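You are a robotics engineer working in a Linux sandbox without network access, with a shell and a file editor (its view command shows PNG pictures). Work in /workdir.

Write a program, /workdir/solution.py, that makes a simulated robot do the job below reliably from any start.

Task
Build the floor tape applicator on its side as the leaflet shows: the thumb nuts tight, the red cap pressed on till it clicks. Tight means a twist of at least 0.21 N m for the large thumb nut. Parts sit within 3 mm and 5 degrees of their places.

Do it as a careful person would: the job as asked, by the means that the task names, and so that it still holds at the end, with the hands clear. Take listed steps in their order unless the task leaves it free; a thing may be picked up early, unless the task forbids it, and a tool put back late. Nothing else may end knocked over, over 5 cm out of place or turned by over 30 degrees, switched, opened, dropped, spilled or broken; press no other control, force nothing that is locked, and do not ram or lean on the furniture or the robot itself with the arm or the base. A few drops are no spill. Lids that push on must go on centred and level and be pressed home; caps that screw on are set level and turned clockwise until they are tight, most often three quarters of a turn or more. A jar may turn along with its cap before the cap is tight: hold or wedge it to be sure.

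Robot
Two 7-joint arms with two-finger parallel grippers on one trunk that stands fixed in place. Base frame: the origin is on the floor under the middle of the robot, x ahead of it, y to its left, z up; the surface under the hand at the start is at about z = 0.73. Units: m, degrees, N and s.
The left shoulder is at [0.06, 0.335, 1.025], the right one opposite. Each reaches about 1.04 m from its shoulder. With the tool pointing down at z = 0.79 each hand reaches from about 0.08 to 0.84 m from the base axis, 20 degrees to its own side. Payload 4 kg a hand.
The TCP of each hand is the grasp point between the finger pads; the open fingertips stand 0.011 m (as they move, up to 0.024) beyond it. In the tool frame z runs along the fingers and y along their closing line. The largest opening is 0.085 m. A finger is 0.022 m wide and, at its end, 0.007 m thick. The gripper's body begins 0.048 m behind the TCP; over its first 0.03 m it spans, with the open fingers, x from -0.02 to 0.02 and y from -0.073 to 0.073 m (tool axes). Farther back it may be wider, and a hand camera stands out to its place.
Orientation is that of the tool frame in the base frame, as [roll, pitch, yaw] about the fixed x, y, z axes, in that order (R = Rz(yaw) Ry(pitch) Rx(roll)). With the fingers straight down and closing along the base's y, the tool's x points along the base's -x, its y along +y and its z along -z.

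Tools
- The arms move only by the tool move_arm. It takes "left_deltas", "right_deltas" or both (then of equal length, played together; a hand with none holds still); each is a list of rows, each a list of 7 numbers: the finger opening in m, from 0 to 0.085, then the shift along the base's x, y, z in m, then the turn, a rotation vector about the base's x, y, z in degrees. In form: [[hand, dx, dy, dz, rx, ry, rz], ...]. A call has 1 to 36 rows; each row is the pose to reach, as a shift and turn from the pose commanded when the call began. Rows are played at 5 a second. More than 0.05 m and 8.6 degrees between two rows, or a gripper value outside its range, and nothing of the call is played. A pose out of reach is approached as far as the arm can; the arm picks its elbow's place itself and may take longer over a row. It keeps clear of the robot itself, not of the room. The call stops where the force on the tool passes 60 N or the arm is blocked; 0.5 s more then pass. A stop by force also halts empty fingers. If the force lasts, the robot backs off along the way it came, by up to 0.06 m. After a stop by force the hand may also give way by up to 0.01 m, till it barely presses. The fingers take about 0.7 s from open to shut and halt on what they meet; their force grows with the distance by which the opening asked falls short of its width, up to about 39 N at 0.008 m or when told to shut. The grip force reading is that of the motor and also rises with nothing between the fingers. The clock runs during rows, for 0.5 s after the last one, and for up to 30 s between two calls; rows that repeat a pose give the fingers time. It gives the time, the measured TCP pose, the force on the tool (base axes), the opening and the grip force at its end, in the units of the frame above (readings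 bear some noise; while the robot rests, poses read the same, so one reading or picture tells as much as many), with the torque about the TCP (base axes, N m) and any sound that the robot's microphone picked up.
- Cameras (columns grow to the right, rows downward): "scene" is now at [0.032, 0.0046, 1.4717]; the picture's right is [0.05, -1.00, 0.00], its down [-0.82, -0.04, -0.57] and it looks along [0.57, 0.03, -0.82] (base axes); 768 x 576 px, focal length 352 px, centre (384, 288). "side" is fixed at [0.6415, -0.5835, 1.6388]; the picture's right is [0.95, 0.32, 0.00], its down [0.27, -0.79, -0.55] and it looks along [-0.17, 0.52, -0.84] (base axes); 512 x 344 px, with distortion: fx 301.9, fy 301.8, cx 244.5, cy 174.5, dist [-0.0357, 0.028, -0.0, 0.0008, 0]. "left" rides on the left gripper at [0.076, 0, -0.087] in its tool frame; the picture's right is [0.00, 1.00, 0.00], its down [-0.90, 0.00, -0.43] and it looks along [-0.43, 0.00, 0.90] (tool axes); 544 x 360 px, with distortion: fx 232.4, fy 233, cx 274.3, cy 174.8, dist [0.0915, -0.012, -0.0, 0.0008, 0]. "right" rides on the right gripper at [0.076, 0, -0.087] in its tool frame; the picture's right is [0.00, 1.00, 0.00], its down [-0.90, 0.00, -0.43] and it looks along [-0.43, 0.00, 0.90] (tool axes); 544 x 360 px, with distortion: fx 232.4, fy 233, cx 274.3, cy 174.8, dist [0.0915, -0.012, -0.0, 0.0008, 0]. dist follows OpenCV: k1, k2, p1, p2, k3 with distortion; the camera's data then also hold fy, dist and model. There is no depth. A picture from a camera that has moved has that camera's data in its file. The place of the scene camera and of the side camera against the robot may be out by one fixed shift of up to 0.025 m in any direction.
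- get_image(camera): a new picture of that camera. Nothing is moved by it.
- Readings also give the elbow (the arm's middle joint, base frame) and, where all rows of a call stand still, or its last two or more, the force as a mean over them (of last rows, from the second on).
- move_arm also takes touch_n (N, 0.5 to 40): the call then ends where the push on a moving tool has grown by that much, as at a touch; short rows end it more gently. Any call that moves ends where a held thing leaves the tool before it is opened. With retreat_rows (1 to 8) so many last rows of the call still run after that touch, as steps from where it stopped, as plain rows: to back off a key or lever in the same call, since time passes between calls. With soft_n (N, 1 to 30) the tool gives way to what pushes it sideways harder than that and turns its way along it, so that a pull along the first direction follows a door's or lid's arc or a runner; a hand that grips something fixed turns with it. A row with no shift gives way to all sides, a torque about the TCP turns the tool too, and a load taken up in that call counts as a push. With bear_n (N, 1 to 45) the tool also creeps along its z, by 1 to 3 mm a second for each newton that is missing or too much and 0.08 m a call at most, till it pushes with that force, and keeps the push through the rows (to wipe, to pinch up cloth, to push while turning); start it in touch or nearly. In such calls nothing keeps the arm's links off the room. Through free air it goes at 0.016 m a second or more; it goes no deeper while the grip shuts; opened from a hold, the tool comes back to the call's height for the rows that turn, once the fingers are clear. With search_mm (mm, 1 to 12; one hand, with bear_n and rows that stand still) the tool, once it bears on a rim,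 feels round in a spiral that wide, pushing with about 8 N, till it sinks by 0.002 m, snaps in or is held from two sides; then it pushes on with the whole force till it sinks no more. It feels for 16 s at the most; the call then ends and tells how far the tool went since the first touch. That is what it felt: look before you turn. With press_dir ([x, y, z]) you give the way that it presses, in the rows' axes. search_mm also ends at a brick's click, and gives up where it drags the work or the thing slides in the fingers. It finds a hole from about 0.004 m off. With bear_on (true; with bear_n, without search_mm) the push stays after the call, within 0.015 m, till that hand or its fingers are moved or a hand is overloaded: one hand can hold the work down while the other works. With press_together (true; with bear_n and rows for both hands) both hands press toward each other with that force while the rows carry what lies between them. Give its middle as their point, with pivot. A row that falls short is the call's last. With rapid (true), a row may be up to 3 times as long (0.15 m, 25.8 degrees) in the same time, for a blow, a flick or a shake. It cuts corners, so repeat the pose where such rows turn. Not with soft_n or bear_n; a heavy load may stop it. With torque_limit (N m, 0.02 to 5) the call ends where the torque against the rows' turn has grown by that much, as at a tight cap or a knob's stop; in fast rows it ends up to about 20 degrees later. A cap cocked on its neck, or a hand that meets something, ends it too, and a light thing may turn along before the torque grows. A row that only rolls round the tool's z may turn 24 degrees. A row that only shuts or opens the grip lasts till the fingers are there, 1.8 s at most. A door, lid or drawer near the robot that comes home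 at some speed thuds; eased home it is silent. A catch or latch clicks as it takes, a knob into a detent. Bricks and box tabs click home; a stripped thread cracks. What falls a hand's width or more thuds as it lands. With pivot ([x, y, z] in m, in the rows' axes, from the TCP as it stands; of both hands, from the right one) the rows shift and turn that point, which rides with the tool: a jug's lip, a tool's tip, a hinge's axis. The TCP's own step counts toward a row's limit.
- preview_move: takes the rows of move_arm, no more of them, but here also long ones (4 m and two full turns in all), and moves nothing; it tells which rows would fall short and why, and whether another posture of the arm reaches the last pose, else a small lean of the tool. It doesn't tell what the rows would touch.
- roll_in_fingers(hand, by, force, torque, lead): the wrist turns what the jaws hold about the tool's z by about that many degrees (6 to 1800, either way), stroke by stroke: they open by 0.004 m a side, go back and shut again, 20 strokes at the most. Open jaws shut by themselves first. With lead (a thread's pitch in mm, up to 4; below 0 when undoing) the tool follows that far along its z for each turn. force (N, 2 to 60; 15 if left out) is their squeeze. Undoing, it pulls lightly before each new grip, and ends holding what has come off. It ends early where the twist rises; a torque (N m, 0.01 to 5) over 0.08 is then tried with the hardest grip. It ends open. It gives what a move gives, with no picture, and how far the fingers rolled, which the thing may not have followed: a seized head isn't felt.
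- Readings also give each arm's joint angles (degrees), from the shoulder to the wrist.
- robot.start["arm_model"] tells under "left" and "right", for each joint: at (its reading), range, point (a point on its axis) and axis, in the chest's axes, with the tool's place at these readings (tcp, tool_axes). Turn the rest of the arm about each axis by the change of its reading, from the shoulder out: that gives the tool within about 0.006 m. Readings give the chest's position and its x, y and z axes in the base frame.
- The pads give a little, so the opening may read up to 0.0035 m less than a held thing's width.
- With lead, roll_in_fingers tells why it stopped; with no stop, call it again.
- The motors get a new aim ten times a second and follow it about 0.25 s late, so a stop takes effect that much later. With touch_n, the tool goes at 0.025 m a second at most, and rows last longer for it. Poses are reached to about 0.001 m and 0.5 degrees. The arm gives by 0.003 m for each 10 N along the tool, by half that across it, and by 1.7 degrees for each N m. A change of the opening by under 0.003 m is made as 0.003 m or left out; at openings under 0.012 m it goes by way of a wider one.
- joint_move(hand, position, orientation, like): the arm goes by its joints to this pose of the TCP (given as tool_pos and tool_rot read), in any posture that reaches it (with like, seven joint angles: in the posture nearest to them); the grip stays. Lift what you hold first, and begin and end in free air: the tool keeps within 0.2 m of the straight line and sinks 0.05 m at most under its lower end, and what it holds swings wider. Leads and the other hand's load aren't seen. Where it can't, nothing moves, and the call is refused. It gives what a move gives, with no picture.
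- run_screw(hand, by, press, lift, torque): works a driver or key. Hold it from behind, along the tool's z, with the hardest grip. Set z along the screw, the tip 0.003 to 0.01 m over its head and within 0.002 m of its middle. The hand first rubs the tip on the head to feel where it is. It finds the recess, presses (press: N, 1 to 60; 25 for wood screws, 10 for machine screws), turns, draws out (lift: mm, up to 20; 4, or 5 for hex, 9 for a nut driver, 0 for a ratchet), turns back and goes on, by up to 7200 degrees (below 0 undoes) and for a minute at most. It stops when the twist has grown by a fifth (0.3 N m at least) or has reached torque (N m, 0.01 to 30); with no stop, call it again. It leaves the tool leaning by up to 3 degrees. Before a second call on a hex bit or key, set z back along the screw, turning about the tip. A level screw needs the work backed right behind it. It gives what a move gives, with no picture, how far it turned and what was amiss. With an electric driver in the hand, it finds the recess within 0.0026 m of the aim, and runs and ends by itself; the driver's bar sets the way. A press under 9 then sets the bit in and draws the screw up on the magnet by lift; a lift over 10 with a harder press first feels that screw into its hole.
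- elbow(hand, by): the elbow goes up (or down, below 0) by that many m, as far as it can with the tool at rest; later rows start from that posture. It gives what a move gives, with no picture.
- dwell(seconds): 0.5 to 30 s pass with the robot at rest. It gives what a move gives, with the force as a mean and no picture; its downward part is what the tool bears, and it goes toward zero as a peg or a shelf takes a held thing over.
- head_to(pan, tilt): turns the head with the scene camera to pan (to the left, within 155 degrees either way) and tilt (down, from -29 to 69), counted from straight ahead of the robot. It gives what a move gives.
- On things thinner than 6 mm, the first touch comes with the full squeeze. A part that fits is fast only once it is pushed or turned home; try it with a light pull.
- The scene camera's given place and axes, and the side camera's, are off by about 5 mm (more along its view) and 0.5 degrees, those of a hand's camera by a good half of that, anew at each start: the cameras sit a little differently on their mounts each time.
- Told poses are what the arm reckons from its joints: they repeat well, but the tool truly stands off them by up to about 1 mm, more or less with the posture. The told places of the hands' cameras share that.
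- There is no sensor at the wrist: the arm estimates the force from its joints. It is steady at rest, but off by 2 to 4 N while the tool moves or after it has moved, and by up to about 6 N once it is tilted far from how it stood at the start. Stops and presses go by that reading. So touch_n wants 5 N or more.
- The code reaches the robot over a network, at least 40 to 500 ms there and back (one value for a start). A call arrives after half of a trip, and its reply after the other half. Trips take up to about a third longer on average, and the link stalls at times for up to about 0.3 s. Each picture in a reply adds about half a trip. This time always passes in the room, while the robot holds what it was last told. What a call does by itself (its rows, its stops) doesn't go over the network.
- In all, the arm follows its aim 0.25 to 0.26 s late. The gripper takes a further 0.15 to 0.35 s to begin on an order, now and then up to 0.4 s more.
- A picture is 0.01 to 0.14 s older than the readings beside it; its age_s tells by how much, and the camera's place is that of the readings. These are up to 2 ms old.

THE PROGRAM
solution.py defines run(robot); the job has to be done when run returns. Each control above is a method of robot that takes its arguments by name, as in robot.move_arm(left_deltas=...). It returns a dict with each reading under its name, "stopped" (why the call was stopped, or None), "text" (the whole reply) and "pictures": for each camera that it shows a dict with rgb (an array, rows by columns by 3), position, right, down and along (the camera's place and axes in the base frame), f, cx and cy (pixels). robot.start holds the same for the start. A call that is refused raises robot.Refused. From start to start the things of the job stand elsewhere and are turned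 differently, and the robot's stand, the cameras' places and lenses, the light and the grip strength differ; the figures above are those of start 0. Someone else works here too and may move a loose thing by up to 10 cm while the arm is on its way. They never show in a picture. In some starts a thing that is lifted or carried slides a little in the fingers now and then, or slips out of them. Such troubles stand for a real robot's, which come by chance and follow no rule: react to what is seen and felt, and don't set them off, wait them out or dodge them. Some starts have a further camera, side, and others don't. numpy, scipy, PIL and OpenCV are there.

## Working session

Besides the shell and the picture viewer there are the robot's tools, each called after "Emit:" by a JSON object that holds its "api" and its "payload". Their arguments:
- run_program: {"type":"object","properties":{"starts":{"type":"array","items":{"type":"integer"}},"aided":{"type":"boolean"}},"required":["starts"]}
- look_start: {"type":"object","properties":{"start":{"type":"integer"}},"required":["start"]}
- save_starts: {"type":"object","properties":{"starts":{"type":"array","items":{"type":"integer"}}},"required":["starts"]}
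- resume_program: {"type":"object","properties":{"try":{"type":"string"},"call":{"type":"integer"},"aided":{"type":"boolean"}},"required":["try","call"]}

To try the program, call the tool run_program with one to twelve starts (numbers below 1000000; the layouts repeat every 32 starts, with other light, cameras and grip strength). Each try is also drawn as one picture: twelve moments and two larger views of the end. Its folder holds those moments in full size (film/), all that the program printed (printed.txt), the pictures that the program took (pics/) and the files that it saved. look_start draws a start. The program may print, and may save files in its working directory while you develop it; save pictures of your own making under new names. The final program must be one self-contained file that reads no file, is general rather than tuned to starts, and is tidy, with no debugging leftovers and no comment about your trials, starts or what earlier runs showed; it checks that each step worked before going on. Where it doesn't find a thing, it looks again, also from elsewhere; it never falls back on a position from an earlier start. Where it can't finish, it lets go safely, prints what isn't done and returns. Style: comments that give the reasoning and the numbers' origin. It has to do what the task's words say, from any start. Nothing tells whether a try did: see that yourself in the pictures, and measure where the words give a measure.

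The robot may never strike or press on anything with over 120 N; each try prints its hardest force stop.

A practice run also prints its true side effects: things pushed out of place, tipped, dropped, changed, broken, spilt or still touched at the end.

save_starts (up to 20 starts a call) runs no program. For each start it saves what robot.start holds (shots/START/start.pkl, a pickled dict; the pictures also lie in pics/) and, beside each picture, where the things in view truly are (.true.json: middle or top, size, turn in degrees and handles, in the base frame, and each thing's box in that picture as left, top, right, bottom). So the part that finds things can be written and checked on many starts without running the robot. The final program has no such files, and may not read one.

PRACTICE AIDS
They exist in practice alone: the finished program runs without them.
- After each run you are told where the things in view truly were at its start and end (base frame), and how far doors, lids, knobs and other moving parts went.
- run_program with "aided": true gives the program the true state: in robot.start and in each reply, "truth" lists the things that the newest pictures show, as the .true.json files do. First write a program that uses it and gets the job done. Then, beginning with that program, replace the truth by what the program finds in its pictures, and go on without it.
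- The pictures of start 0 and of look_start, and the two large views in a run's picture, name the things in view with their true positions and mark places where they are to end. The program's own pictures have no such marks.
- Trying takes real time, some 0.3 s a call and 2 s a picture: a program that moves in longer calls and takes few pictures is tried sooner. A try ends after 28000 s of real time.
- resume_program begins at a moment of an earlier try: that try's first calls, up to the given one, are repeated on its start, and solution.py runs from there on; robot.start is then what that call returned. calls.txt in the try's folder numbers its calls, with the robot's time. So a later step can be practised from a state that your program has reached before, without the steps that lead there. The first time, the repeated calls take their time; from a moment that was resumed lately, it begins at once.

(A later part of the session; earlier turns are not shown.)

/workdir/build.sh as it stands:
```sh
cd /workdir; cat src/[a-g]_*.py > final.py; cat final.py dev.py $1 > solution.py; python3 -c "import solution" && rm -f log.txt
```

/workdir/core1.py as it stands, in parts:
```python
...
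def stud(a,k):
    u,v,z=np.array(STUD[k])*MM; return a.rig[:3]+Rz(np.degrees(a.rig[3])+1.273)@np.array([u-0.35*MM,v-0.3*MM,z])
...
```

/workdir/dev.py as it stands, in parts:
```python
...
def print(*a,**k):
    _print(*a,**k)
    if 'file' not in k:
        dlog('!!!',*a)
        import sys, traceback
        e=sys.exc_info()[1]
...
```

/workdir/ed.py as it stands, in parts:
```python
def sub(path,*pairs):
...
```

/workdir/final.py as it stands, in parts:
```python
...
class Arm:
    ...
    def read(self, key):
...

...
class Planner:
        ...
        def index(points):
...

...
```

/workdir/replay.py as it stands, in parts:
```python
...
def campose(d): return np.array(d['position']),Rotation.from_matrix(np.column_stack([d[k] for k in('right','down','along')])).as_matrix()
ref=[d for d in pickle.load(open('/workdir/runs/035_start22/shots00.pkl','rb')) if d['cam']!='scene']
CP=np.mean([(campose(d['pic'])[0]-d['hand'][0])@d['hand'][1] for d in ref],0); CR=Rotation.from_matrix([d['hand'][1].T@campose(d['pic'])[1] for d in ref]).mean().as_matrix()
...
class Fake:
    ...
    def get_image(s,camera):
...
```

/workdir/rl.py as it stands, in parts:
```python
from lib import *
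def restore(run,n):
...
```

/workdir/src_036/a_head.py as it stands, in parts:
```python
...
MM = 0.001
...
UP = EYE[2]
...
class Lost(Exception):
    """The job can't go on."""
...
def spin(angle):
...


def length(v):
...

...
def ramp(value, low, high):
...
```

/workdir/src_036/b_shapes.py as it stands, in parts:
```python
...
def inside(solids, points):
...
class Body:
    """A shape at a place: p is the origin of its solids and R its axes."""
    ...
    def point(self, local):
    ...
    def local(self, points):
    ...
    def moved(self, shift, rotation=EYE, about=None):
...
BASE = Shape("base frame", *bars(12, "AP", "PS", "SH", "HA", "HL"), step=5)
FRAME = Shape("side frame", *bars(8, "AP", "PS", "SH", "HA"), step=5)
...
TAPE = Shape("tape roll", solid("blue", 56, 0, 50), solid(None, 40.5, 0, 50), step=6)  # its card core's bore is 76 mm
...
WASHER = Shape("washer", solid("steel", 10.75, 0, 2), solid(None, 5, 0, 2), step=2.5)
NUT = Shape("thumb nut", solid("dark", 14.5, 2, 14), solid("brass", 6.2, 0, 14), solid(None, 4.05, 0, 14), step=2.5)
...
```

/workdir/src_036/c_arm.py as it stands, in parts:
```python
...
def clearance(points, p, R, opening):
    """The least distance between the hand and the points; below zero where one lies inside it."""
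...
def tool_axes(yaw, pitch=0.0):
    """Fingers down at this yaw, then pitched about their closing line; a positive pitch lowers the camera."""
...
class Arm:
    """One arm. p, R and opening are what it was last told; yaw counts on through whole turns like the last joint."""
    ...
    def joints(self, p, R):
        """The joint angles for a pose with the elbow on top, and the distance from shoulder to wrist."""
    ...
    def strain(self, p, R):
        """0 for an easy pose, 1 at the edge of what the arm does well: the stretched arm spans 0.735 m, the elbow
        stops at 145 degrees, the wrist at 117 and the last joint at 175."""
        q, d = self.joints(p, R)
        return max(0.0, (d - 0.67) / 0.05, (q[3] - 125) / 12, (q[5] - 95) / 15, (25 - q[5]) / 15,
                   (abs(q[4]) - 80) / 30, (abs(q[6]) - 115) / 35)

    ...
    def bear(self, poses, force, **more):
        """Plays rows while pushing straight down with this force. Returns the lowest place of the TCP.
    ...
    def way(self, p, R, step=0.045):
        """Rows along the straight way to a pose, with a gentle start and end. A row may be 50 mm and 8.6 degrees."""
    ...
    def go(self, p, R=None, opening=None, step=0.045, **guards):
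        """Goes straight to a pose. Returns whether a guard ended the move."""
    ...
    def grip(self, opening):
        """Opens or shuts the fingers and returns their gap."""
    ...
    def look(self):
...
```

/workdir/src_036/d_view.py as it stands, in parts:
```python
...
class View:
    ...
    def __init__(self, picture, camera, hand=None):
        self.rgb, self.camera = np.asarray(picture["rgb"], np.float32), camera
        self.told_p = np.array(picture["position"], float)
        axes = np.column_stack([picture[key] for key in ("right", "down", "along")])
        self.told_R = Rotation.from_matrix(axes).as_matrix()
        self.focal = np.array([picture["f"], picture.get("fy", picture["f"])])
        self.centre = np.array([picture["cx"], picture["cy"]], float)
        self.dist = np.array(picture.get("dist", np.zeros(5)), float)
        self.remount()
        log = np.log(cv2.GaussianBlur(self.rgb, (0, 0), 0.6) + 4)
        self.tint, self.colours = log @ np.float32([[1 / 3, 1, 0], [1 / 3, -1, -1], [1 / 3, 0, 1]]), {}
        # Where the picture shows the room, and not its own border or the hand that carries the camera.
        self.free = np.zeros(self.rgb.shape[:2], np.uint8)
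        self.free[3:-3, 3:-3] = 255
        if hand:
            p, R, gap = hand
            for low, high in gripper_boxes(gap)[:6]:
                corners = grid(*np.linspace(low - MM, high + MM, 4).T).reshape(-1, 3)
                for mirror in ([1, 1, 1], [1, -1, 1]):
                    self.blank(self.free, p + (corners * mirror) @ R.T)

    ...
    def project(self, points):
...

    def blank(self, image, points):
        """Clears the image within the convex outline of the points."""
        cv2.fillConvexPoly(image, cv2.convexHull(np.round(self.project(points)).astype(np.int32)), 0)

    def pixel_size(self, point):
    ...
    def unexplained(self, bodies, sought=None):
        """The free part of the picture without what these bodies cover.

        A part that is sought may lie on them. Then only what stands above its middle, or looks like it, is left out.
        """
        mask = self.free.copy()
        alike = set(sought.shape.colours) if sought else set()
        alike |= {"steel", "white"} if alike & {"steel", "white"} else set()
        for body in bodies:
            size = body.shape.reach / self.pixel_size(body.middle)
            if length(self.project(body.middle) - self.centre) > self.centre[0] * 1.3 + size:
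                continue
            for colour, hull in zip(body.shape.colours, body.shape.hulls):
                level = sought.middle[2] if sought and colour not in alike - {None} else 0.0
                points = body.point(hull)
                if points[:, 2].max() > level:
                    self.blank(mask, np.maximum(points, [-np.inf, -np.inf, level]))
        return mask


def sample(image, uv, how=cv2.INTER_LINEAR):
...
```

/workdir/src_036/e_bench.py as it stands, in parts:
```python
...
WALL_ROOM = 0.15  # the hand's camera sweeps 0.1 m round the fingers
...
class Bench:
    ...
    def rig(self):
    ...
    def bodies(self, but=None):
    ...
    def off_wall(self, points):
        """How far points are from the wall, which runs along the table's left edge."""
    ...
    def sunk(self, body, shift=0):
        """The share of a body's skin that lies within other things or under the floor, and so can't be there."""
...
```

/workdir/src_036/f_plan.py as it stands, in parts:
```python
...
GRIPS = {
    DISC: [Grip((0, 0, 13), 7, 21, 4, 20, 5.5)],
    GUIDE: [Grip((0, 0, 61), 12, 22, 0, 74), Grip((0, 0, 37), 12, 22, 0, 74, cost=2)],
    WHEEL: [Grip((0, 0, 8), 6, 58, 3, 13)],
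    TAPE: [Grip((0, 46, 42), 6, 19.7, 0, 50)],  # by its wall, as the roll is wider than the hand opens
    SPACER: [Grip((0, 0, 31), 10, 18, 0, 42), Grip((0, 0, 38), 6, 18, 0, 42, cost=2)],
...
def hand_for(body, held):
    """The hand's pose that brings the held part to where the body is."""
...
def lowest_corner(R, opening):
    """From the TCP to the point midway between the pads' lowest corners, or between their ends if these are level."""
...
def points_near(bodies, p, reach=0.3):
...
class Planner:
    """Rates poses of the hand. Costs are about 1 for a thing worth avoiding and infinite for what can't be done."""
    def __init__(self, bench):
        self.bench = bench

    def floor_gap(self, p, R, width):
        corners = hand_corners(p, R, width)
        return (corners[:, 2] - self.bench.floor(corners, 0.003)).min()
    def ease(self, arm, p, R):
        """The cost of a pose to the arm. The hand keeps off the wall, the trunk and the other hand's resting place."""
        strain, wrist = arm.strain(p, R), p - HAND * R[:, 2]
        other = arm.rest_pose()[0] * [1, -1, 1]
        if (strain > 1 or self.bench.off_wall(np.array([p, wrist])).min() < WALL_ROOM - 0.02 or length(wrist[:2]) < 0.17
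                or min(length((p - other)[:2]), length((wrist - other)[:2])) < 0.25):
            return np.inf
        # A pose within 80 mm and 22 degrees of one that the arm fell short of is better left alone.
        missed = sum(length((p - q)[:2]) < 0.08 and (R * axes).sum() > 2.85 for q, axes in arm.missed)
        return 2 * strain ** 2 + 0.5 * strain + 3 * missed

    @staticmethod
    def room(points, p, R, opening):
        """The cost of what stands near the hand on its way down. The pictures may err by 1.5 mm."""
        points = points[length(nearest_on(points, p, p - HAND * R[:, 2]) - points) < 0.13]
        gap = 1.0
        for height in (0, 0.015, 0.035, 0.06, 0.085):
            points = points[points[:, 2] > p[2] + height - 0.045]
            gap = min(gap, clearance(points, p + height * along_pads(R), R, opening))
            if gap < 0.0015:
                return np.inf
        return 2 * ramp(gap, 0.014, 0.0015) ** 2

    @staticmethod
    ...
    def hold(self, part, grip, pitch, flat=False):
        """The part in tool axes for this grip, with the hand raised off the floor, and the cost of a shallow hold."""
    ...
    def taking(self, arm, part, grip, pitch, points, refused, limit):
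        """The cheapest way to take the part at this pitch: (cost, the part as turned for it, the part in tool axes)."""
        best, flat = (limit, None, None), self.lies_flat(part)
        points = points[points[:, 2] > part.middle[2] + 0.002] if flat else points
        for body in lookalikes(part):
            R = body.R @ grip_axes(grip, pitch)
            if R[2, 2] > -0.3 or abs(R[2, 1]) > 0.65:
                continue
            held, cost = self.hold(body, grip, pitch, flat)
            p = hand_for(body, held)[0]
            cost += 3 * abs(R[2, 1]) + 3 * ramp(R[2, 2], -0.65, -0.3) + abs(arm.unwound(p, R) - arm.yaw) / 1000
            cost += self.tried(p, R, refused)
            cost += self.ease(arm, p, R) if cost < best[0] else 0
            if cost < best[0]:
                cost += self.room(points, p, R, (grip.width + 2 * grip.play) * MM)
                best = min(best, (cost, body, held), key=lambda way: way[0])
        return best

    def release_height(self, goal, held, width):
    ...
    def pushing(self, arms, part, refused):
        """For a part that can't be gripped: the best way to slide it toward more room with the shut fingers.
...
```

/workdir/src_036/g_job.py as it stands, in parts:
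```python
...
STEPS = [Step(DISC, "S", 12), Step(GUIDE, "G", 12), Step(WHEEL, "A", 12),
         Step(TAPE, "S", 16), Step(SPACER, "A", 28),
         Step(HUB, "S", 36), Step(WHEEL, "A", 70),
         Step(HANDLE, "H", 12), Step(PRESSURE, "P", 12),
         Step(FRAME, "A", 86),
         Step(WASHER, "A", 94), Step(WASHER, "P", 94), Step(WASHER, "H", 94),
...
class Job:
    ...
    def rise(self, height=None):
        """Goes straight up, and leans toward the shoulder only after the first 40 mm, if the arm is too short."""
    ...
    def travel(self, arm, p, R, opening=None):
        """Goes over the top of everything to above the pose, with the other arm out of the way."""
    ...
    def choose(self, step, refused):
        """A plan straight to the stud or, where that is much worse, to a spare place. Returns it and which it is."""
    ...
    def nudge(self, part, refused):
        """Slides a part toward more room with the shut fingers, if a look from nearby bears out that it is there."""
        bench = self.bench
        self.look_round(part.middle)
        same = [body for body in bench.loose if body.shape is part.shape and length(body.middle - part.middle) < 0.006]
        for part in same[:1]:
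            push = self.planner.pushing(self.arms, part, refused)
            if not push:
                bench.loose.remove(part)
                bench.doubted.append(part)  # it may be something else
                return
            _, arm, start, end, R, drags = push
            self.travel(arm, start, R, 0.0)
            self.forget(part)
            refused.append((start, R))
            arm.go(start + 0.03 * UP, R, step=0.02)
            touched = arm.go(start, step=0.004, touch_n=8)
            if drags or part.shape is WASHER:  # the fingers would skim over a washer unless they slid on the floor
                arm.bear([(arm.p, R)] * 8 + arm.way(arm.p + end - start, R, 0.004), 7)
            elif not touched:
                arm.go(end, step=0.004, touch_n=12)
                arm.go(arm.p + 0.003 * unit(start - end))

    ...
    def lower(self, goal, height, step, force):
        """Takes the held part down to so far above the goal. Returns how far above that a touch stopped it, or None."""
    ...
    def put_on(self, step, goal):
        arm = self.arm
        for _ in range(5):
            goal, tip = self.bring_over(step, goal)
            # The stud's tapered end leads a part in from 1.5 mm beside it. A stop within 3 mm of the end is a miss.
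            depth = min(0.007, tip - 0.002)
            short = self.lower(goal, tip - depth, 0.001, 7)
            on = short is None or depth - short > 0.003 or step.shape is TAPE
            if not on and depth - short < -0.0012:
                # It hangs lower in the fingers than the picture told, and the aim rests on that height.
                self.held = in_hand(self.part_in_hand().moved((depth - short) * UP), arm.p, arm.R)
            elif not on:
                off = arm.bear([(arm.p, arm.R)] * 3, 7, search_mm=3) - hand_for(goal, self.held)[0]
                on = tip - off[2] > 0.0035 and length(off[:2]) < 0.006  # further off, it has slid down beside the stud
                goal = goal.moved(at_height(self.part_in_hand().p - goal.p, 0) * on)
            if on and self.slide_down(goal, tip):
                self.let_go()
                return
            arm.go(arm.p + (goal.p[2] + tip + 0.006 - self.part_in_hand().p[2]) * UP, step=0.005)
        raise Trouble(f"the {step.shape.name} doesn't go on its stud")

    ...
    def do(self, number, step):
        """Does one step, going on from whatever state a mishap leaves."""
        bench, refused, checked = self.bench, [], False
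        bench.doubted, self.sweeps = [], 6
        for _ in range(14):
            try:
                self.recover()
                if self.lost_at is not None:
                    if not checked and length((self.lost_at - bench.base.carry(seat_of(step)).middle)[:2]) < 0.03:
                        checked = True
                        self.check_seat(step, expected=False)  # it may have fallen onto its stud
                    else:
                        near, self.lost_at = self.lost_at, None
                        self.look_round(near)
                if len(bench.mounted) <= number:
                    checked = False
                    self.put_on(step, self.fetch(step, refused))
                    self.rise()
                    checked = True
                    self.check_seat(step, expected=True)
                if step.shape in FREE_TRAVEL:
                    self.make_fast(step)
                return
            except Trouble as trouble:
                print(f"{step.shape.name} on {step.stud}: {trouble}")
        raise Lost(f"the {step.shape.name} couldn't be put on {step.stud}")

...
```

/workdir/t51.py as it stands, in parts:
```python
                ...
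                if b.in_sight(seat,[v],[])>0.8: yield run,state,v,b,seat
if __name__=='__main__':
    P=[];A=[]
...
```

View /workdir/m.png

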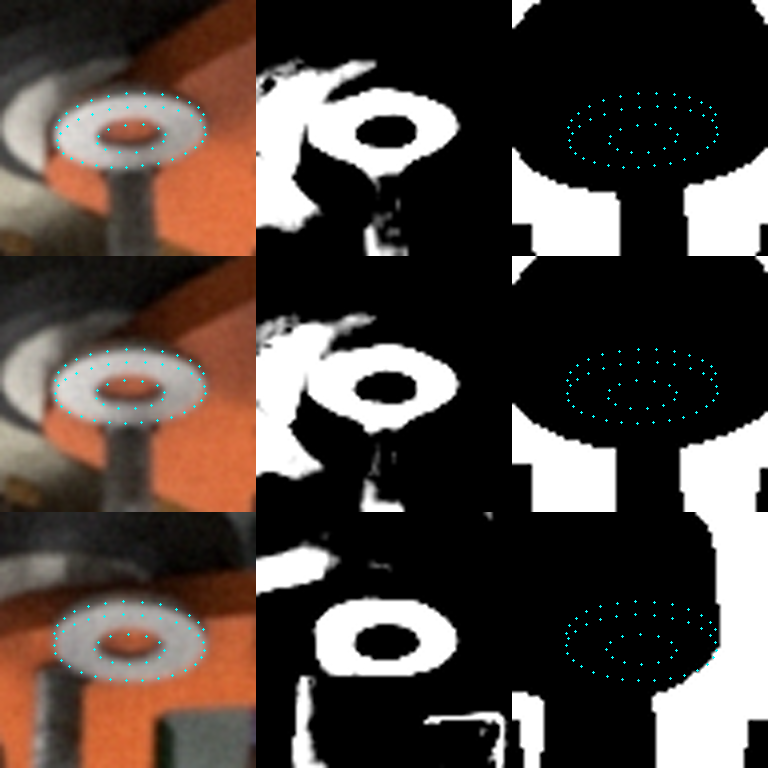

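```bash
cd /workdir; cat > t63.py <<'EOF'
from rl import *
b,V,D=restore('036_start30',10)
class R_: 
    start={f'{h}_{k}':v for h,s in(('left',1),('right',-1)) for k,v in (('tool_pos',[.3,.38*s,1]),('tool_rot',[180,0,-90*s]))}
arms=[Arm(R_,'left'),Arm(R_,'right')]
b.base=Body(BASE,[.4905,.0025,b.mat_z],spin(-91.5))
w=Body(WASHER,[0.488,0.044,b.mat_z]); b.loose.append(w); pl=Planner(b)
pts=points_near(b.bodies(but=w),w.middle); pts=pts[pts[:,2]>w.middle[2]+.002]
for pitch in (24,30,36,42,-24,-36,-48,-60):
    for yaw in range(0,360,15):
        body=w.moved(0,spin(yaw)); held,c=pl.hold(body,GRIPS[WASHER][0],pitch,True); p,R=hand_for(body,held)
        cl=[round(min(clearance(pts,p+h*UP,R,o) for h in hs)*1e3,1) for hs in([0],(0,.015,.035,.06,.085)) for o in (.0335,.0215)]
        if cl[0]>0: print(pitch,yaw,round(c,1),[(a.joints(p,R)[0].round().astype(int)[3:].tolist(),round(float(a.strain(p,R)),1)) for a in arms],cl)
EOF
OMP_NUM_THREADS=1 python3 t63.py; grep -h -B1 "left the tool" runs/0[23]*/log.txt | grep "^\[.*left the tool" | sed 's/\] \[.* g / g /; s/ J .*stopped in/ /' | cut -c1-90 | sort -u | awk '{$1="";print}' | tr -s ' ' | cut -c1-70
```

```text
42 270 0.5 [([109, -77, 43, -30], 0.0), ([15, 25, 113, 39], 1.2)] [np.float64(0.6), np.float64(-1.2), np.float64(0.6), np.float64(-1.2)]
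-48 90 0.2 [([109, -81, 48, 157], 1.2), ([0, 31, 124, -136], 1.9)] [np.float64(2.2), np.float64(0.1), np.float64(2.2), np.float64(0.1)]
-60 75 1.5 [([93, -66, 68, 156], 1.2), ([0, 29, 137, -146], 3.1)] [np.float64(0.7), np.float64(0.5), np.float64(0.7), np.float64(0.1)]
-60 90 1.5 [([108, -84, 61, 168], 1.5), ([0, 38, 131, -135], 2.4)] [np.float64(5.7), np.float64(2.9), np.float64(5.7), np.float64(2.9)]
-60 105 1.5 [([122, -108, 61, -178], 1.8), ([0, 46, 123, -125], 1.9)] [np.float64(3.2), np.float64(1.4), np.float64(3.2), np.float64(1.3)]
 t188.4 l move [439.7 50.8 900. g 30.3 1.4 row 8 (left hand): the held
 t235.6 r move [ 456.6 -379.8 769.2 g 18.3 0.0 row 2 (right hand): the
 t250.5 r move [ 456.4 -377.7 768.7 g 11.3 2.2 row 2 (right hand): the
 t218.4 r move [ 510.6 -463.7 823.4 g 0.0 17.5 row 2 (right hand): the
 t236.4 r move [ 440.5 -306.7 814.5 g 0.0 26.6 row 4 (right hand): the
 t246.0 r move [ 455.4 -382.3 776. g 0.0 16.2 row 4 (right hand): the 
 t277.1 l move [750.6 371.6 858.8 g 27.3 2.0 row 5 (left hand): the he
 t266.7 r move [506.6 74.6 916.6 g 0.0 22.3 row 10 (right hand): the h
 t256.5 r move [ 589.1 -104.6 932.7 g 0.0 34.1 row 5 (right hand): the
 t334.0 r move [ 463.1 -377.5 766.9 g 0.0 16.4 row 2 (right hand): the
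 t289.1 r move [ 628.4 -356. 916.2 g 0.0 19.3 row 6 (right hand): the 
 t302.8 r move [ 459.7 -381.8 767.1 g 0.0 10.0 row 1 (right hand): the
 t354.2 r move [ 462.9 -377.7 768.6 g 0.0 15.8 row 2 (right hand): the
 t327.9 r move [ 628.2 -455.4 875.3 g 0.0 18.8 row 4 (right hand): the
 t277 r move [489.2 -1.8 860.8 g 11.0 0 J [ 0 -62] Ey 0 {'touch_n': 6}
 t611.8 l move [624.8 305.7 939.3 g 28.5 1.8 row 7 (left hand): the he
 t675.5 r move [ 646.9 -238.6 902.4 g 0.0 30.9 row 7 (right hand): the
 t716.4 r move [ 581.3 -156.3 900.9 g 0.0 30.3 row 6 (right hand): the
 t763.1 l move [587.7 189. 790. g 45.3 0.0 row 6 (left hand): the held
 t647.0 r move [ 707.1 -231.6 881. g 0.0 12.5 row 6 (right hand): the 
 t678.6 r move [578.7 -36.5 901.3 g 0.0 13.4 row 7 (right hand): the h
 t788.8 r move [ 612.1 -171.4 764.2 g 0.0 32.0 row 2 (right hand): the
 t801.6 r move [ 432.2 -116. 901.9 g 0.0 14.7 row 11 (right hand): the
 t1138.0 l move [586.2 118.9 882. g 0.0 18.9 row 4 (left hand): the he
 t1190.5 l move [660.3 44.7 767.3 g 0.0 16.5 row 2 (left hand): the he
 t171.2 r move [ 455.6 -380.1 767.8 g 0.0 16.8 row 2 (right hand): the
 t1246.1 l move [662.3 46.1 764.6 g 0.0 21.6 row 2 (left hand): the he
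 t168.4 r move [ 385.3 -180.1 912.7 g 0.0 33.7 row 5 (right hand): the
 t165.1 r move [ 414.6 -118.9 949.3 g 0.0 28.7 row 5 (right hand): the
 t191.0 r move [ 457. -379.8 769.4 g 0.0 16.1 row 2 (right hand): the 
 t206.1 r move [ 456.3 -379.8 771.7 g 0.0 15.9 row 2 (right hand): the
 t189.2 r move [ 457.6 -382.8 775.5 g 0.0 15.9 row 3 (right hand): the
 t220.8 r move [ 456.7 -380.7 768.5 g 18.3 0.1 row 2 (right hand): the
```

```bash
cd /workdir; cat > x.py <<'EOF'
from ed import *
sub('src/d_view.py','''        A part that is sought may lie on them. Then only what stands above its middle, or looks like it, is left out.
        """
        mask = self.free.copy()
''','''        A part that is sought may lie on them. Then only what stands above its middle is left out, and what looks like
        it unless the side frame covers that.
        """
        mask = self.free.copy()
''','''        for body in bodies:
            size = body.shape.reach / self.pixel_size(body.middle)''','''        for body in sorted(bodies, key=lambda body: body.point(body.shape.height * UP)[2]):
            size = body.shape.reach / self.pixel_size(body.middle)''','''                    self.blank(mask, np.maximum(points, [-np.inf, -np.inf, level]))
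        return mask
''','''                    self.paint(mask, np.maximum(points, [-np.inf, -np.inf, level]), 0)
                elif body.shape is FRAME:
                    self.paint(mask, points, 255)
        return mask & self.free
''','''    def blank(self, image, points):
        """Clears the image within the convex outline of the points."""
        cv2.fillConvexPoly(image, cv2.convexHull(np.round(self.project(points)).astype(np.int32)), 0)
''','''    def paint(self, image, points, value):
        """Fills the image within the convex outline of the points."""
        cv2.fillConvexPoly(image, cv2.convexHull(np.round(self.project(points)).astype(np.int32)), value)
''','self.blank(self.free, p + (corners * mirror) @ R.T)','self.paint(self.free, p + (corners * mirror) @ R.T, 0)',
'''                if points[:, 2].max() > level:
                    self.paint(mask, np.maximum(points, [-np.inf, -np.inf, level]), 0)
                elif body.shape is FRAME:
                    self.paint(mask, points, 255)
''','''                if body.shape is FRAME and body.middle[2] < level:
                    self.paint(mask, points, 255)
                elif points[:, 2].max() > level:
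                    self.paint(mask, np.maximum(points, [-np.inf, -np.inf, level]), 0)
''')
sub('src/f_plan.py','''        self.bench = bench

    def floor_gap''','''        self.bench = bench
        self.last_resort = False  # whether the joints may go to their stops and the fingers may brush what is near

    def floor_gap''','''        if (strain > 1 or self.bench.off_wall(np.array([p, wrist])).min() < WALL_ROOM - 0.02 or length(wrist[:2]) < 0.17
                or min(length((p - other)[:2]), length((wrist - other)[:2])) < 0.25):''','''        if (strain > (1.55 if self.last_resort else 1) or length(wrist[:2]) < 0.17
                or self.bench.off_wall(np.array([p, wrist])).min() < WALL_ROOM - 0.02
                or min(length((p - other)[:2]), length((wrist - other)[:2])) < 0.25):''','''    @staticmethod
    def room(points, p, R, opening):''','''    def room(self, points, p, R, opening):''','''            if gap < 0.0015:
                return np.inf
        return 2 * ramp(gap, 0.014, 0.0015) ** 2
''','''            if gap < (-0.001 if self.last_resort else 0.0015):
                return np.inf
        return 2 * ramp(gap, 0.014, 0.0015) ** 2 + 8 * ramp(gap, 0.0015, -0.001)
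''','''                cost += self.room(points, p, R, (grip.width + 2 * grip.play) * MM)
''','''                cost += self.room(points, p, R, (grip.width + 2 * grip.play) * MM)
                if flat:  # the pads reach out far over a flat washer, and must meet nothing as they shut
                    cost += self.room(points, p, R, grip.width * MM)
''')
sub('src/c_arm.py','''        """0 for an easy pose, 1 at the edge of what the arm does well: the stretched arm spans 0.735 m, the elbow
        stops at 145 degrees, the wrist at 117 and the last joint at 175."""''','''        """0 for an easy pose, 1 at the edge of what the arm does well, about 1.55 at its limits: the stretched arm
        spans 0.735 m, the elbow stops at 145 degrees, the wrist at 117 and the last joint at 175."""''')
sub('src/g_job.py','''            if not push:
                bench.loose.remove(part)
                bench.doubted.append(part)  # it may be something else
                return
''','''            if not push:
                if self.planner.last_resort:
                    bench.loose.remove(part)
                    bench.doubted.append(part)  # it may be something else
                self.planner.last_resort = not self.planner.last_resort
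                return
''','''        bench.doubted, self.sweeps = [], 6
''','''        bench.doubted, self.sweeps, self.planner.last_resort = [], 6, False
''','''            # The stud's tapered end leads a part in from 1.5 mm beside it. A stop within 3 mm of the end is a miss.
            depth = min(0.007, tip - 0.002)
            short = self.lower(goal, tip - depth, 0.001, 7)
            on = short is None or depth - short > 0.003 or step.shape is TAPE
''','''            # The stud's tapered end leads a part in from 1.5 mm beside it. A stop within 3 mm of the end is a miss,
            # and so is any stop of a washer, which is too thin to bind on the stud.
            depth = min(0.007, tip - 0.002)
            short = self.lower(goal, tip - depth, 0.001, 7)
            on = short is None or (depth - short > 0.003 and step.shape is not WASHER) or step.shape is TAPE
''','''                on = tip - off[2] > 0.0035 and length(off[:2]) < 0.006  # further off, it has slid down beside the stud
''','''                sunk = tip - off[2] > max(0.0035, depth - short + 0.002)
                on = sunk and length(off[:2]) < 0.006  # further off, it has slid down beside the stud
''')
EOF
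python3 x.py; cat > t64.py <<'EOF'
from rl import *
import sys
from multiprocessing import Pool
from PIL import Image
class R_: 
    start={f'{h}_{k}':v for h,s in(('left',1),('right',-1)) for k,v in (('tool_pos',[.3,.38*s,1]),('tool_rot',[180,0,-90*s]))}
def one(a):
    name,u,v=a; sh={'w':WASHER,'n':NUT}[name]; n={'w':10,'n':14}[name]
    b=B[n]; loose=list(b.loose); rig=b.rig()
    p=b.base.point([u,v,0]); z=0
    for zz in np.arange(0.0935,0,-0.001):
        if any(inside([s for s in o.shape.solids if s.colour],o.local((p+zz*UP)[None]))[0] and not(o.shape is TAPE and length(o.local(p)[:2])<.0405) for o in rig): z=zz+.0005; break
    w=Body(sh,p+z*UP)
    if b.sunk(w)>0.03: return a,'x'
    b.loose=[x for x in loose if x.shape is not sh]+[w]
    j=Job(R_); j.bench=b; j.planner=Planner(b); j.nudge=lambda *a:None; res='-'
    for lr in (0,1):
        j.planner.last_resort=bool(lr)
        try: pl,d=j.choose(STEPS[n],[]); res='gG'[lr]; break
        except Trouble:
            if j.planner.pushing(j.arms,w,[]): res='pP'[lr]; break
    b.loose=loose
    return a,res
B={n:restore('035_start22' if len(sys.argv)<2 else sys.argv[1],n)[0] for n in (10,14)}
if __name__=='__main__':
    us,vs=np.arange(-0.065,0.235,0.0125),np.arange(0.185,-0.065,-0.0125)
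    print(B[10].base.p)
    with Pool(os.cpu_count()) as P:
        for name in 'wn':
            r=dict(P.map(one,[(name,u,v) for u in us for v in vs],4))
            for v in vs: print(f'{v*1e3:4.0f}',' '.join(r[name,u,v].replace('g','.') for u in us))
            print(flush=True)
EOF
nproc; time OMP_NUM_THREADS=1 timeout 570 python3 t64.py 035_start25
```

```text
2
[0.49 0.1  0.74]Traceback (most recent call last):
  File "/workdir/x.py", line 2, in <module>
    sub('src/d_view.py','''        A part that is sought may lie on them. Then only what stands above its middle, or looks like it, is left out.
    ~~~^^^^^^^^^^^^^^^^^^^^^^^^^^^^^^^^^^^^^^^^^^^^^^^^^^^^^^^^^^^^^^^^^^^^^^^^^^^^^^^^^^^^^^^^^^^^^^^^^^^^^^^^^^^^^^^^^^^^^^^^^^^^^^^^^^^^^^^^^
            """
            ^^^
    ...<27 lines>...
                        self.paint(mask, np.maximum(points, [-np.inf, -np.inf, level]), 0)
                        ^^^^^^^^^^^^^^^^^^^^^^^^^^^^^^^^^^^^^^^^^^^^^^^^^^^^^^^^^^^^^^^^^^
    ''')
    ^^^^
  File "/workdir/ed.py", line 2, in sub
    p='/workdir/src/'+path; s=open(p).read()
                              ~~~~^^^
FileNotFoundError: [Errno 2] No such file or directory: '/workdir/src/src/d_view.py'

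real	9m30.013s
user	0m0.403s
sys	0m0.127s
```

```bash
cd /workdir; pkill -f t64.py; sed -i "s#sub('src/#sub('#" x.py; python3 x.py; diff -rq src src_036; ./build.sh; cp final.py solution.py
python3 - <<'EOF'
s=open('t64.py').read()
s=s[:s.index("if __name__")]+'''if __name__=='__main__':
    rng=np.random.default_rng(int(sys.argv[3])); name=sys.argv[2]
    while True:
        u,v=rng.uniform([-0.055,-0.05],[0.225,0.175]); b=B[10]
        if cKDTree(points_near(b.rig(),b.base.middle)[:,:2]).query(b.base.point([u,v,0])[:2])[0]>0.025: continue
        t=time.time(); r=one((name,u,v))
        if r[1]!='x': print(name,round(u*1e3),round(v*1e3),r[2],r[1],round(time.time()-t,1),flush=True)
'''
s=s.replace("return a,res","return a,res,round(z*1e3)")
open('t64.py','w').write(s)
EOF
for k in w n; do OMP_NUM_THREADS=1 timeout 300 python3 t64.py 035_start25 $k 1 > mc_$k.txt & done; wait; for k in w n; do sort -k4,4n -k5,5 mc_$k.txt | cut -c3- | tr '\n' ';'; echo; done
```

```text
Files src/c_arm.py and src_036/c_arm.py differ
Files src/d_view.py and src_036/d_view.py differ
Files src/f_plan.py and src_036/f_plan.py differ
Files src/g_job.py and src_036/g_job.py differ
-1 131 0 - 27.4;117 156 0 - 29.1;156 71 0 - 29.8;30 52 0 - 25.3;32 45 0 - 25.3;37 127 0 - 30.4;81 171 0 - 29.4;88 164 0 - 30.1;177 42 0 G 24.8;-44 69 0 g 5.1;74 -36 0 g 6.5;125 142 66 g 1.3;88 119 70 P 18.6;120 125 70 g 1.8;-17 41 94 g 0.5;155 13 94 g 0.5;
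32 45 0 - 47.6;88 164 0 G 108.0;177 42 0 g 15.4;
```

```bash
cd /workdir; MID="387 718,-205 488,44" python3 mkres.py 036_start30 10 10; cat > exp.py <<'EOF'
def _exp(self,n,step):
    if n!=10: return
    arm=self.arms[0]
    def where():
        arm.look(); T=[t for t in _SHOTS[-1]['truth'] if 'washer' in t['name'] and t['centre'][0]<0.65]
        if not T:
            r=self.robot.get_image(camera='scene'); T=[t for t in r['truth'] if 'washer' in t['name'] and t['centre'][0]<0.65]
        print('  washer',[(t['centre'],t['tilt']) for t in T]); return np.array(T[0]['centre']) if T else None
    w=np.array([0.488,0.044,0.741])
    for force,pitch,off,shift in ((7,0,(0,.0095),(0,.02)),(15,0,(0,.0095),(0,.02)),(4,0,(0,.013),(0,.02)),(7,25,(0,0),(0,.02))):
        R=tool_axes(270,pitch)
        start=w+[*off,0.001]-lowest_corner(R,0); end=start+[*shift,0]
        self.travel(arm,start,R,0.0); arm.go(start+0.03*UP,R,step=0.02); t=arm.go(start,step=0.004,touch_n=8)
        low=arm.bear([(arm.p,R)]*8+arm.way(arm.p+end-start,R,0.004),force)
        print(force,pitch,off,shift,'touched',t,np.round(start*1e3),np.round(low*1e3,1))
        self.rise(); x=where(); w=w if x is None else x
    raise Lost('done')
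Job.do=_exp
EOF
cat res.py exp.py > res2.py; ./build.sh res2.py
```

```text
resume from call 387
```

Emit:
{"api": "resume_program", "payload": {"try": "036_start30", "call": 387, "aided": true}}

```text
start 30: the program ran to its end; ended at 852 s after 33 calls; force stops 0; side effects: none; picture: runs/039_start30/film.png
truly, at the start (base frame, m): applicator wheel middle [0.706, 0.15, 0.748], turned 109.0 degrees; applicator wheel middle [0.703, 0.23, 0.748], turned -90.0 degrees; axle spacer middle [0.77, 0.17, 0.751], turned 71.0 degrees; pressure roller middle [0.522, -0.321, 0.777], turned 116.0 degrees; guide roller middle [0.434, -0.341, 0.777], turned 83.0 degrees; spool disc middle [0.623, -0.3, 0.75], turned -103.0 degrees; blue court tape roll middle [0.43, -0.453, 0.765], turned -71.0 degrees; spool hub middle [0.611, -0.419, 0.765], turned -1.0 degrees; applicator handle middle [0.623, 0.264, 0.777], turned -90.0 degrees; side frame middle [0.496, 0.245, 0.752], turned -90.0 degrees; steel washer middle [0.718, -0.095, 0.749], turned -90.0 degrees; steel washer middle [0.718, -0.15, 0.749], turned -90.0 degrees; steel washer middle [0.718, -0.205, 0.749], turned -90.0 degrees; large thumb nut middle [0.659, -0.098, 0.747], turned -38.0 degrees; large thumb nut middle [0.718, -0.338, 0.747], turned -90.0 degrees; large thumb nut middle [0.718, -0.401, 0.747], turned -90.0 degrees
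truly, at the end (base frame, m): applicator wheel middle [0.491, 0.003, 0.76], turned 109.0 degrees; applicator wheel middle [0.49, 0.002, 0.818], turned -91.0 degrees; axle spacer middle [0.491, 0.003, 0.789], turned 35.0 degrees; pressure roller middle [0.483, -0.178, 0.789], turned 101.0 degrees; guide roller middle [0.485, -0.102, 0.789], turned 21.0 degrees; blue court tape roll middle [0.584, -0.094, 0.781], turned -41.0 degrees; spool hub middle [0.583, -0.095, 0.801], turned 30.0 degrees; applicator handle middle [0.642, 0.059, 0.789], turned 44.0 degrees; side frame middle [0.537, -0.084, 0.83], turned -91.0 degrees; steel washer middle [0.718, -0.095, 0.749], turned -90.0 degrees; steel washer middle [0.718, -0.15, 0.749], turned -90.0 degrees; steel washer middle [0.487, 0.07, 0.741], turned -158.0 degrees; large thumb nut middle [0.659, -0.098, 0.747], turned -38.0 degrees; large thumb nut middle [0.718, -0.338, 0.747], turned -90.0 degrees; large thumb nut middle [0.718, -0.401, 0.747], turned -90.0 degrees; spool cap middle [0.745, -0.477, 0.749], turned 93.0 degrees
7 0 (0, 0.0095) (0, 0.02) touched False [488.  54. 766.] [488.2  73.3 764.2]
  washer [([0.488, 0.044, 0.741], 180)]
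15 0 (0, 0.0095) (0, 0.02) touched False [488.  54. 766.] [489.3  70.  764.2]
  washer [([0.488, 0.066, 0.741], 0)]
4 0 (0, 0.013) (0, 0.02) touched False [488.  79. 766.] [487.8  98.9 764.3]
  washer [([0.487, 0.064, 0.741], 0)]
7 25 (0, 0) (0, 0.02) touched False [487.  64. 769.] [487.   84.5 766.9]
  washer [([0.487, 0.07, 0.741], 0)]
Stopped: done. Not done: washer on A, washer on P, washer on H, red cap on S, thumb nut on A, thumb nut on P, thumb nut on H
```

```bash
cd /workdir; cp final.py solution.py; cut -c1-175 runs/039_start30/log.txt | grep -v look | sed 's/ J .*Ey [^ ]*//' | head -40
```

```text
[388] t786.7 l move [487.6  54.2 900.5] [-180    0   90] F [-0.3  1.3  0.1] Tz 0.12 g 0.0 12.0   
[389] t789.1 l move [487.9  54.7 795.9] [-180    0   90] F [-0.7  3.7  2.2] Tz 0.05 g 0.0 12.0   
[390] t791.6 l move [488.3  53.8 767.6] [-180    0   90] F [0.3 0.7 2.8] Tz 0.06 g 0.0 12.3 {'touch_n': 8}  
[391] t795.2 l move [488.2  73.3 764.2] [-180    0   90] F [-2.3 -1.   4.5] Tz 0.0 g 0.0 12.2 {'bear_n': 7, 'press_dir': [0, 0, -1]}  
[392] t796.5 l move [488.1  74.8 766. ] [-180    0   90] F [-1.9  0.8  0.8] Tz -0.02 g 0.0 12.7   
!!! 7 0 (0, 0.0095) (0, 0.02) touched False [488.  54. 766.] [488.2  73.3 764.2]
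[393] t798.8 l move [488.   73.6 901.3] [-180    0   90] F [-1.2  1.4  0.8] Tz 0.08 g 0.0 11.7   
!!!   washer [([0.488, 0.044, 0.741], 180)]
[395] t800.3 l move [488.6  53.8 899.7] [-180    0   90] F [-0.5  1.8  2. ] Tz 0.02 g 0.0 12.0   
[396] t802.8 l move [487.8  54.  795.3] [180   0  90] F [-1.5  2.7  1.2] Tz 0.01 g 0.0 11.6   
[397] t805.2 l move [488.8  53.5 767.7] [180   0  90] F [-2.5  1.5  4.9] Tz -0.07 g 0.0 11.7 {'touch_n': 8}  
[398] t808.8 l move [489.3  70.  764.2] [180   0  90] F [-1.9 -2.2  9.6] Tz -0.14 g 0.0 10.2 {'bear_n': 15, 'press_dir': [0, 0, -1]}  
[399] t810.1 l move [488.8  73.1 764.5] [-180    0   90] F [-0.8 -0.1  3.1] Tz -0.17 g 0.0 12.0   
[400] t811.3 l move [488.2  74.2 765.6] [-180    0   90] F [-1.4  1.7  1.8] Tz -0.08 g 0.0 11.9   
!!! 15 0 (0, 0.0095) (0, 0.02) touched False [488.  54. 766.] [489.3  70.  764.2]
[401] t813.6 l move [488.2  73.7 901. ] [-180    0   90] F [-0.7  2.2  0.7] Tz 0.06 g 0.0 11.6   
!!!   washer [([0.488, 0.066, 0.741], 0)]
[403] t815.1 l move [487.7  78.3 900.7] [-180    0   90] F [-0.5  1.9  0.5] Tz 0.05 g 0.0 11.8   
[404] t817.6 l move [487.8  78.6 796.6] [-180    0   90] F [0.1 0.7 2.1] Tz 0.17 g 0.0 11.6   
[405] t820.0 l move [487.8  78.8 766.5] [-180    0   90] F [-1.3  1.4 -0.6] Tz 0.16 g 0.0 11.8 {'touch_n': 8}  
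[406] t823.5 l move [487.8  98.9 764.3] [-180    0   90] F [-1.9  2.2  1.3] Tz 0.14 g 0.0 11.9 {'bear_n': 4, 'press_dir': [0, 0, -1]}  
[407] t824.7 l move [488.   98.3 766.7] [-180    0   90] F [-1.1  3.5  0. ] Tz 0.17 g 0.0 11.3   
!!! 4 0 (0, 0.013) (0, 0.02) touched False [488.  79. 766.] [487.8  98.9 764.3]
[408] t827.0 l move [487.8  98.9 900.8] [-180    0   90] F [-0.3  3.3  0.8] Tz 0.2 g 0.0 11.8   
!!!   washer [([0.487, 0.064, 0.741], 0)]
[410] t828.5 l move [487.7  98.7 902. ] [-180    0   90] F [-1.3  3.   1.9] Tz 0.16 g 0.0 12.2   
[411] t830.6 l move [486.7  64.6 902.6] [180  25  90] F [-1.3  2.   0.8] Tz -0.04 g 0.0 11.9   
[412] t833.0 l move [486.4  65.  797.8] [180  25  90] F [-1.8  2.6  2.6] Tz 0.12 g 0.0 12.2   
[413] t835.5 l move [487.1  64.7 768.4] [180  25  90] F [0.8 2.1 3.6] Tz 0.01 g 0.0 12.1 {'touch_n': 8}  
[414] t838.9 l move [487.   84.5 766.9] [180  25  90] F [-1.6  1.4  5.2] Tz 0.02 g 0.0 10.0 {'bear_n': 7, 'press_dir': [0, 0, -1]}  
[415] t840.2 l move [486.7  84.7 768.8] [180  25  90] F [-1.5  1.7  1.8] Tz 0.07 g 0.0 12.1   
!!! 7 25 (0, 0) (0, 0.02) touched False [487.  64. 769.] [487.   84.5 766.9]
[416] t842.4 l move [486.5  84.6 903.2] [180  25  90] F [-0.8  1.6  0.4] Tz -0.08 g 0.0 12.5   
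!!!   washer [([0.487, 0.07, 0.741], 0)]
!!! Stopped: done. Not done: washer on A, washer on P, washer on H, red cap on S, thumb nut on A, thumb nut on P, thumb nut on H
[418] t844.6 l move [486.6  84.5 902.8] [180  25  90] F [-0.6  1.6  0.6] Tz -0.09 g 10.0 0.1   
[419] t848.4 l move [389.4 238.1 953.3] [168  -1  -3] F [-2.4  1.6  2.2] Tz 0.2 g 85.2 0.1   
[420] t852.1 l move [300.  380.4 999.9] [-180    0  -90] F [-1.6  1.   1.8] Tz 0.04 g 85.2 0.0   
```

```bash
cd /workdir; ./build.sh res.py
```

```text
(no output)
```

Emit:
{"api": "resume_program", "payload": {"try": "036_start30", "call": 387, "aided": true}}

```text
start 30: the program ran to its end; ended at 939 s after 59 calls; force stops 0; side effects: none; picture: runs/040_start30/film.png
truly, at the start (base frame, m): applicator wheel middle [0.706, 0.15, 0.748], turned 109.0 degrees; applicator wheel middle [0.703, 0.23, 0.748], turned -90.0 degrees; axle spacer middle [0.77, 0.17, 0.751], turned 71.0 degrees; pressure roller middle [0.522, -0.321, 0.777], turned 116.0 degrees; guide roller middle [0.434, -0.341, 0.777], turned 83.0 degrees; spool disc middle [0.623, -0.3, 0.75], turned -103.0 degrees; blue court tape roll middle [0.43, -0.453, 0.765], turned -71.0 degrees; spool hub middle [0.611, -0.419, 0.765], turned -1.0 degrees; applicator handle middle [0.623, 0.264, 0.777], turned -90.0 degrees; side frame middle [0.496, 0.245, 0.752], turned -90.0 degrees; steel washer middle [0.718, -0.095, 0.749], turned -90.0 degrees; steel washer middle [0.718, -0.15, 0.749], turned -90.0 degrees; steel washer middle [0.718, -0.205, 0.749], turned -90.0 degrees; large thumb nut middle [0.659, -0.098, 0.747], turned -38.0 degrees; large thumb nut middle [0.718, -0.338, 0.747], turned -90.0 degrees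; large thumb nut middle [0.718, -0.401, 0.747], turned -90.0 degrees
truly, at the end (base frame, m): applicator wheel middle [0.485, 0.002, 0.76], turned 111.0 degrees; applicator wheel middle [0.485, 0.002, 0.818], turned -90.0 degrees; axle spacer middle [0.485, 0.002, 0.789], turned 36.0 degrees; pressure roller middle [0.482, -0.178, 0.789], turned 102.0 degrees; guide roller middle [0.483, -0.102, 0.789], turned 23.0 degrees; blue court tape roll middle [0.582, -0.092, 0.781], turned -40.0 degrees; spool hub middle [0.581, -0.092, 0.801], turned 31.0 degrees; applicator handle middle [0.636, 0.063, 0.789], turned 44.0 degrees; side frame middle [0.534, -0.082, 0.83], turned -90.0 degrees; steel washer middle [0.718, -0.095, 0.749], turned -90.0 degrees; steel washer middle [0.718, -0.15, 0.749], turned -90.0 degrees; steel washer middle [0.485, 0.002, 0.835], turned 156.0 degrees; large thumb nut middle [0.659, -0.098, 0.747], turned -38.0 degrees; large thumb nut middle [0.718, -0.338, 0.747], turned -90.0 degrees; large thumb nut middle [0.718, -0.401, 0.747], turned -90.0 degrees; spool cap middle [0.745, -0.477, 0.749], turned 93.0 degrees
washer on A: there was no room to grip the washer
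washer on A: the washer has slipped out
Stopped: dev stop. Not done: washer on A, washer on P, washer on H, red cap on S, thumb nut on A, thumb nut on P, thumb nut on H
```

```bash
cd /workdir; cp final.py solution.py; grep -v "look\|track" runs/040_start30/log.txt | sed 's/ Tz [^ ]*//; s/ Ey [^ ]*//; s/  */ /g' | cut -c1-165 | tail -n +8 | head -70
```

```text
[396] t804.8 l move [500.3 92.2 950.7] [180 0 76] F [-1.1 1.9 0.7] g 85.2 0.0 J [ 30 -90] 
 # add_found ('washer', ('washer [488.3 42.8 741.9] ax[0.0, 0.0, 1.0]', 'err [ 0.3 -1.2 0.9] T180 y145.0')) (1.8s)
[398] t818.2 l move [481.6 65.5 951. ] [-180 0 0] F [-0.1 1.4 -0.3] g 85.2 0.1 J [ 10 -28] 
[399] t821.1 l move [464.2 38. 951.2] [-180 0 -76] F [-2.5 2.4 1.3] g 85.2 0.0 J [-8 36] 
[400] t823.9 l move [448. 13.6 951.1] [ 180 0 -144] F [-1.5 1.4 0.3] g 85.2 0.0 J [-24 94] 
[402] t827.1 l move [491.7 14.3 951.2] [180 0 -85] F [-0.8 1.3 1.3] g 85.2 0.0 J [-10 45] 
[403] t829.6 l move [529.5 15.6 951. ] [-180 0 -34] F [-1.8 1.3 0.7] g 85.2 0.0 J [3 1] 
[405] t832.8 l move [513.8 56.1 951.7] [-180 0 25] F [-1.5 1.8 2.6] g 85.2 0.1 J [ 18 -47] 
[406] t835.3 l move [499.9 91.1 952.2] [180 0 76] F [-0.6 3.8 1.7] g 85.2 0.0 J [ 31 -90] 
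 # pushing None (5.3s)
!!! washer on A: there was no room to grip the washer
 # choose washer [488. 43. 741.9] ax[0.0, 0.0, 1.0] left pitch -60 d4 p6 cost 13.92 direct True err [-0. -1. 0.9] T180 y145.0 (10.4s)
[408] t855.2 l move [496.3 80.2 934.4] [161 7 20] F [-1.5 1. 1.5] g 51.2 0.0 J [ 8 -21] 
[409] t858.3 l move [491.8 69.1 915.3] [146 -26 -32] F [-1.3 1.4 2.5] g 51.2 0.0 J [-18 66] 
[410] t861.1 l move [488.5 60. 899.6] [-180 -60 -90] F [-0.1 2.1 1.2] g 51.2 0.2 J [-42 133] 
[411] t863.6 l elbo [488.8 59.1 899.3] [-180 -60 -90] F [-1.3 0.4 2. ] g 51.2 0.1 J [ 2 150] {'by': 0.3} 
 # choose washer [488. 43. 741.9] ax[0.0, 0.0, 1.0] left pitch -60 d4 p6 cost 13.57 direct True err [ 0. -1. 0.9] T180 y145.0 (10.4s)
[413] t876.1 l move [487.7 59.2 899.4] [-180 -60 -90] F [-1.9 0.6 2.1] g 33.2 0.1 J [ 2 150] 
[414] t878.4 l move [487.4 58.4 776.2] [180 -60 -90] F [-2.3 1.5 2.4] g 33.2 0.1 J [ 0 167] 
[416] t880.1 l move [488. 58.5 769. ] [-180 -60 -90] F [-0.7 1.7 1.4] g 33.2 0.1 J [ 0 167] 
[417] t881.3 l move [487.3 58.3 763.6] [180 -60 -90] F [-1.8 1.8 2.3] g 33.2 0.1 J [ 0 168] {'touch_n': 8} 
[418] t883.8 l move [487.4 58.3 761.5] [-180 -60 -90] F [-2.9 2.6 10.1] g 33.6 1.2 J [ 0 168] {'bear_n': 10, 'press_dir': [0, 0, -1]} 
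[419] t886.8 l move [486.9 58.2 762. ] [-180 -60 -90] F [-1.9 1.9 10.3] g 20.8 19.6 J [ 0 168] {'bear_n': 10, 'press_dir': [0, 0, -1]} 
[420] t888.1 l move [487.7 58.3 764.5] [180 -60 -90] F [-0.9 1.3 2.8] g 20.8 19.9 J [ 0 168] 
[421] t889.7 l move [487.6 58.6 776. ] [-180 -60 -90] F [-1. 1.5 0.9] g 20.8 19.7 J [ 0 166] 
 # take held [-11.1 -1.2 24. ] ax[0.865, 0.001, -0.502] (0.2s)
[422] t892.0 l move [487.9 58.8 898.7] [-180 -60 -90] F [-0.5 0.9 0.5] g 20.8 19.7 J [ 1 150] 
[423] t895.8 l move [500.5 13.2 897.4] [ 180 -60 -135] F [-1.1 1.8 1.4] g 20.8 19.8 J [ -1 134] 
 # measure_held slid[-1. 1. 0.] q1.68 [-10.9 -0.6 24.1] ax[0.866, 0.001, -0.5] err [ 0.1 -0.9 1.1] T180 y101.0 (0.1s)
[425] t898.3 l move [500.7 14.1 879.3] [ 180 -60 -135] F [-2.1 2. 1.1] g 20.8 19.5 J [ -1 135] 
 # measure_held slid[-1. 2. -0.] q1.85 [-11. 0. 24.1] ax[0.867, 0.001, -0.498] err [ 0. -1. 0.5] T180 y101.0 (0.1s)
[427] t900.4 l move [501.1 13.9 877.2] [ 180 -60 -135] F [-3.5 2.3 -0.3] g 20.8 19.7 J [ -1 135] 
[428] t903.6 l move [501.9 14.4 868.9] [-180 -60 -136] F [0.5 2.9 1.6] g 0.0 16.0 J [ -2 135] {'touch_n': 7} stopped in row 11 (left hand): the force on the tool cha
[429] t908.2 l move [507.8 19. 855. ] [ 179 -62 -136] F [-0.9 1.8 1.3] g 0.0 16.9 J [ -2 135] {'bear_n': 7, 'press_dir': [0, 0, -1], 'search_mm': 3} stopped in row 3
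[430] t909.4 l move [508. 19.1 857.4] [ 179 -62 -136] F [-0.8 1.1 1.4] g 0.0 16.1 J [ -2 135] 
[431] t911.3 l move [507.9 18.9 879.9] [ 179 -62 -136] F [-3.1 2.2 0. ] g 0.0 16.1 J [ -3 134] 
[432] t912.5 l move [501.2 13.5 879.9] [ 180 -60 -136] F [-3.1 1.7 0. ] g 0.0 16.6 J [ -3 134] 
!!! washer on A: the washer has slipped out
[434] t914.6 l move [501.6 13.8 879.9] [-180 -60 -136] F [-2.9 1.8 -0.2] g 10.0 0.1 J [ -3 134] 
[435] t915.7 l move [501.4 14. 897.3] [-180 -60 -136] F [-1.2 2.1 0. ] g 10.0 0.1 J [ -3 133] 
 # on_stud 1.27 (0.0s)
[437] t917.5 l move [501.4 13.7 899.6] [-180 -60 -136] F [-2. 1.7 0.5] g 10.0 0.1 J [ -3 133] 
[438] t920.5 l move [493.7 8.3 916.2] [160 -23 -94] F [-1.5 1.9 0.8] g 85.2 0.0 J [14 91] 
[439] t923.5 l move [485.4 2.2 931.4] [180 0 -60] F [-0.6 1.5 1.4] g 85.2 0.0 J [35 40] 
 # on_stud 1.45 (0.1s)
[441] t927.0 l move [485.7 1.8 930.9] [-180 0 0] F [-0.6 1.4 1.5] g 85.2 0.1 J [ 50 -13] 
[442] t928.9 l elbo [486. 2. 931.3] [-180 0 0] F [-1.7 1.6 1.3] g 85.2 0.0 J [ 26 -25] {'by': 0.3} 
[443] t931.6 l move [485.4 1.2 930.2] [180 0 60] F [-0.6 1.7 -0.5] g 85.2 0.1 J [ 39 -78] 
 # on_stud 1.57 (0.1s)
!!! Stopped: dev stop. Not done: washer on A, washer on P, washer on H, red cap on S, thumb nut on A, thumb nut on P, thumb nut on H
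[445] t935.6 l move [392.2 191.1 965.2] [180 0 -15] F [-1.3 2.6 -0.4] g 85.2 0.1 J [26 0] 
[446] t938.7 l move [299.9 379.8 999.9] [180 0 -90] F [1.6 0.9 1.5] g 85.2 0.0 J [38 94] 
```

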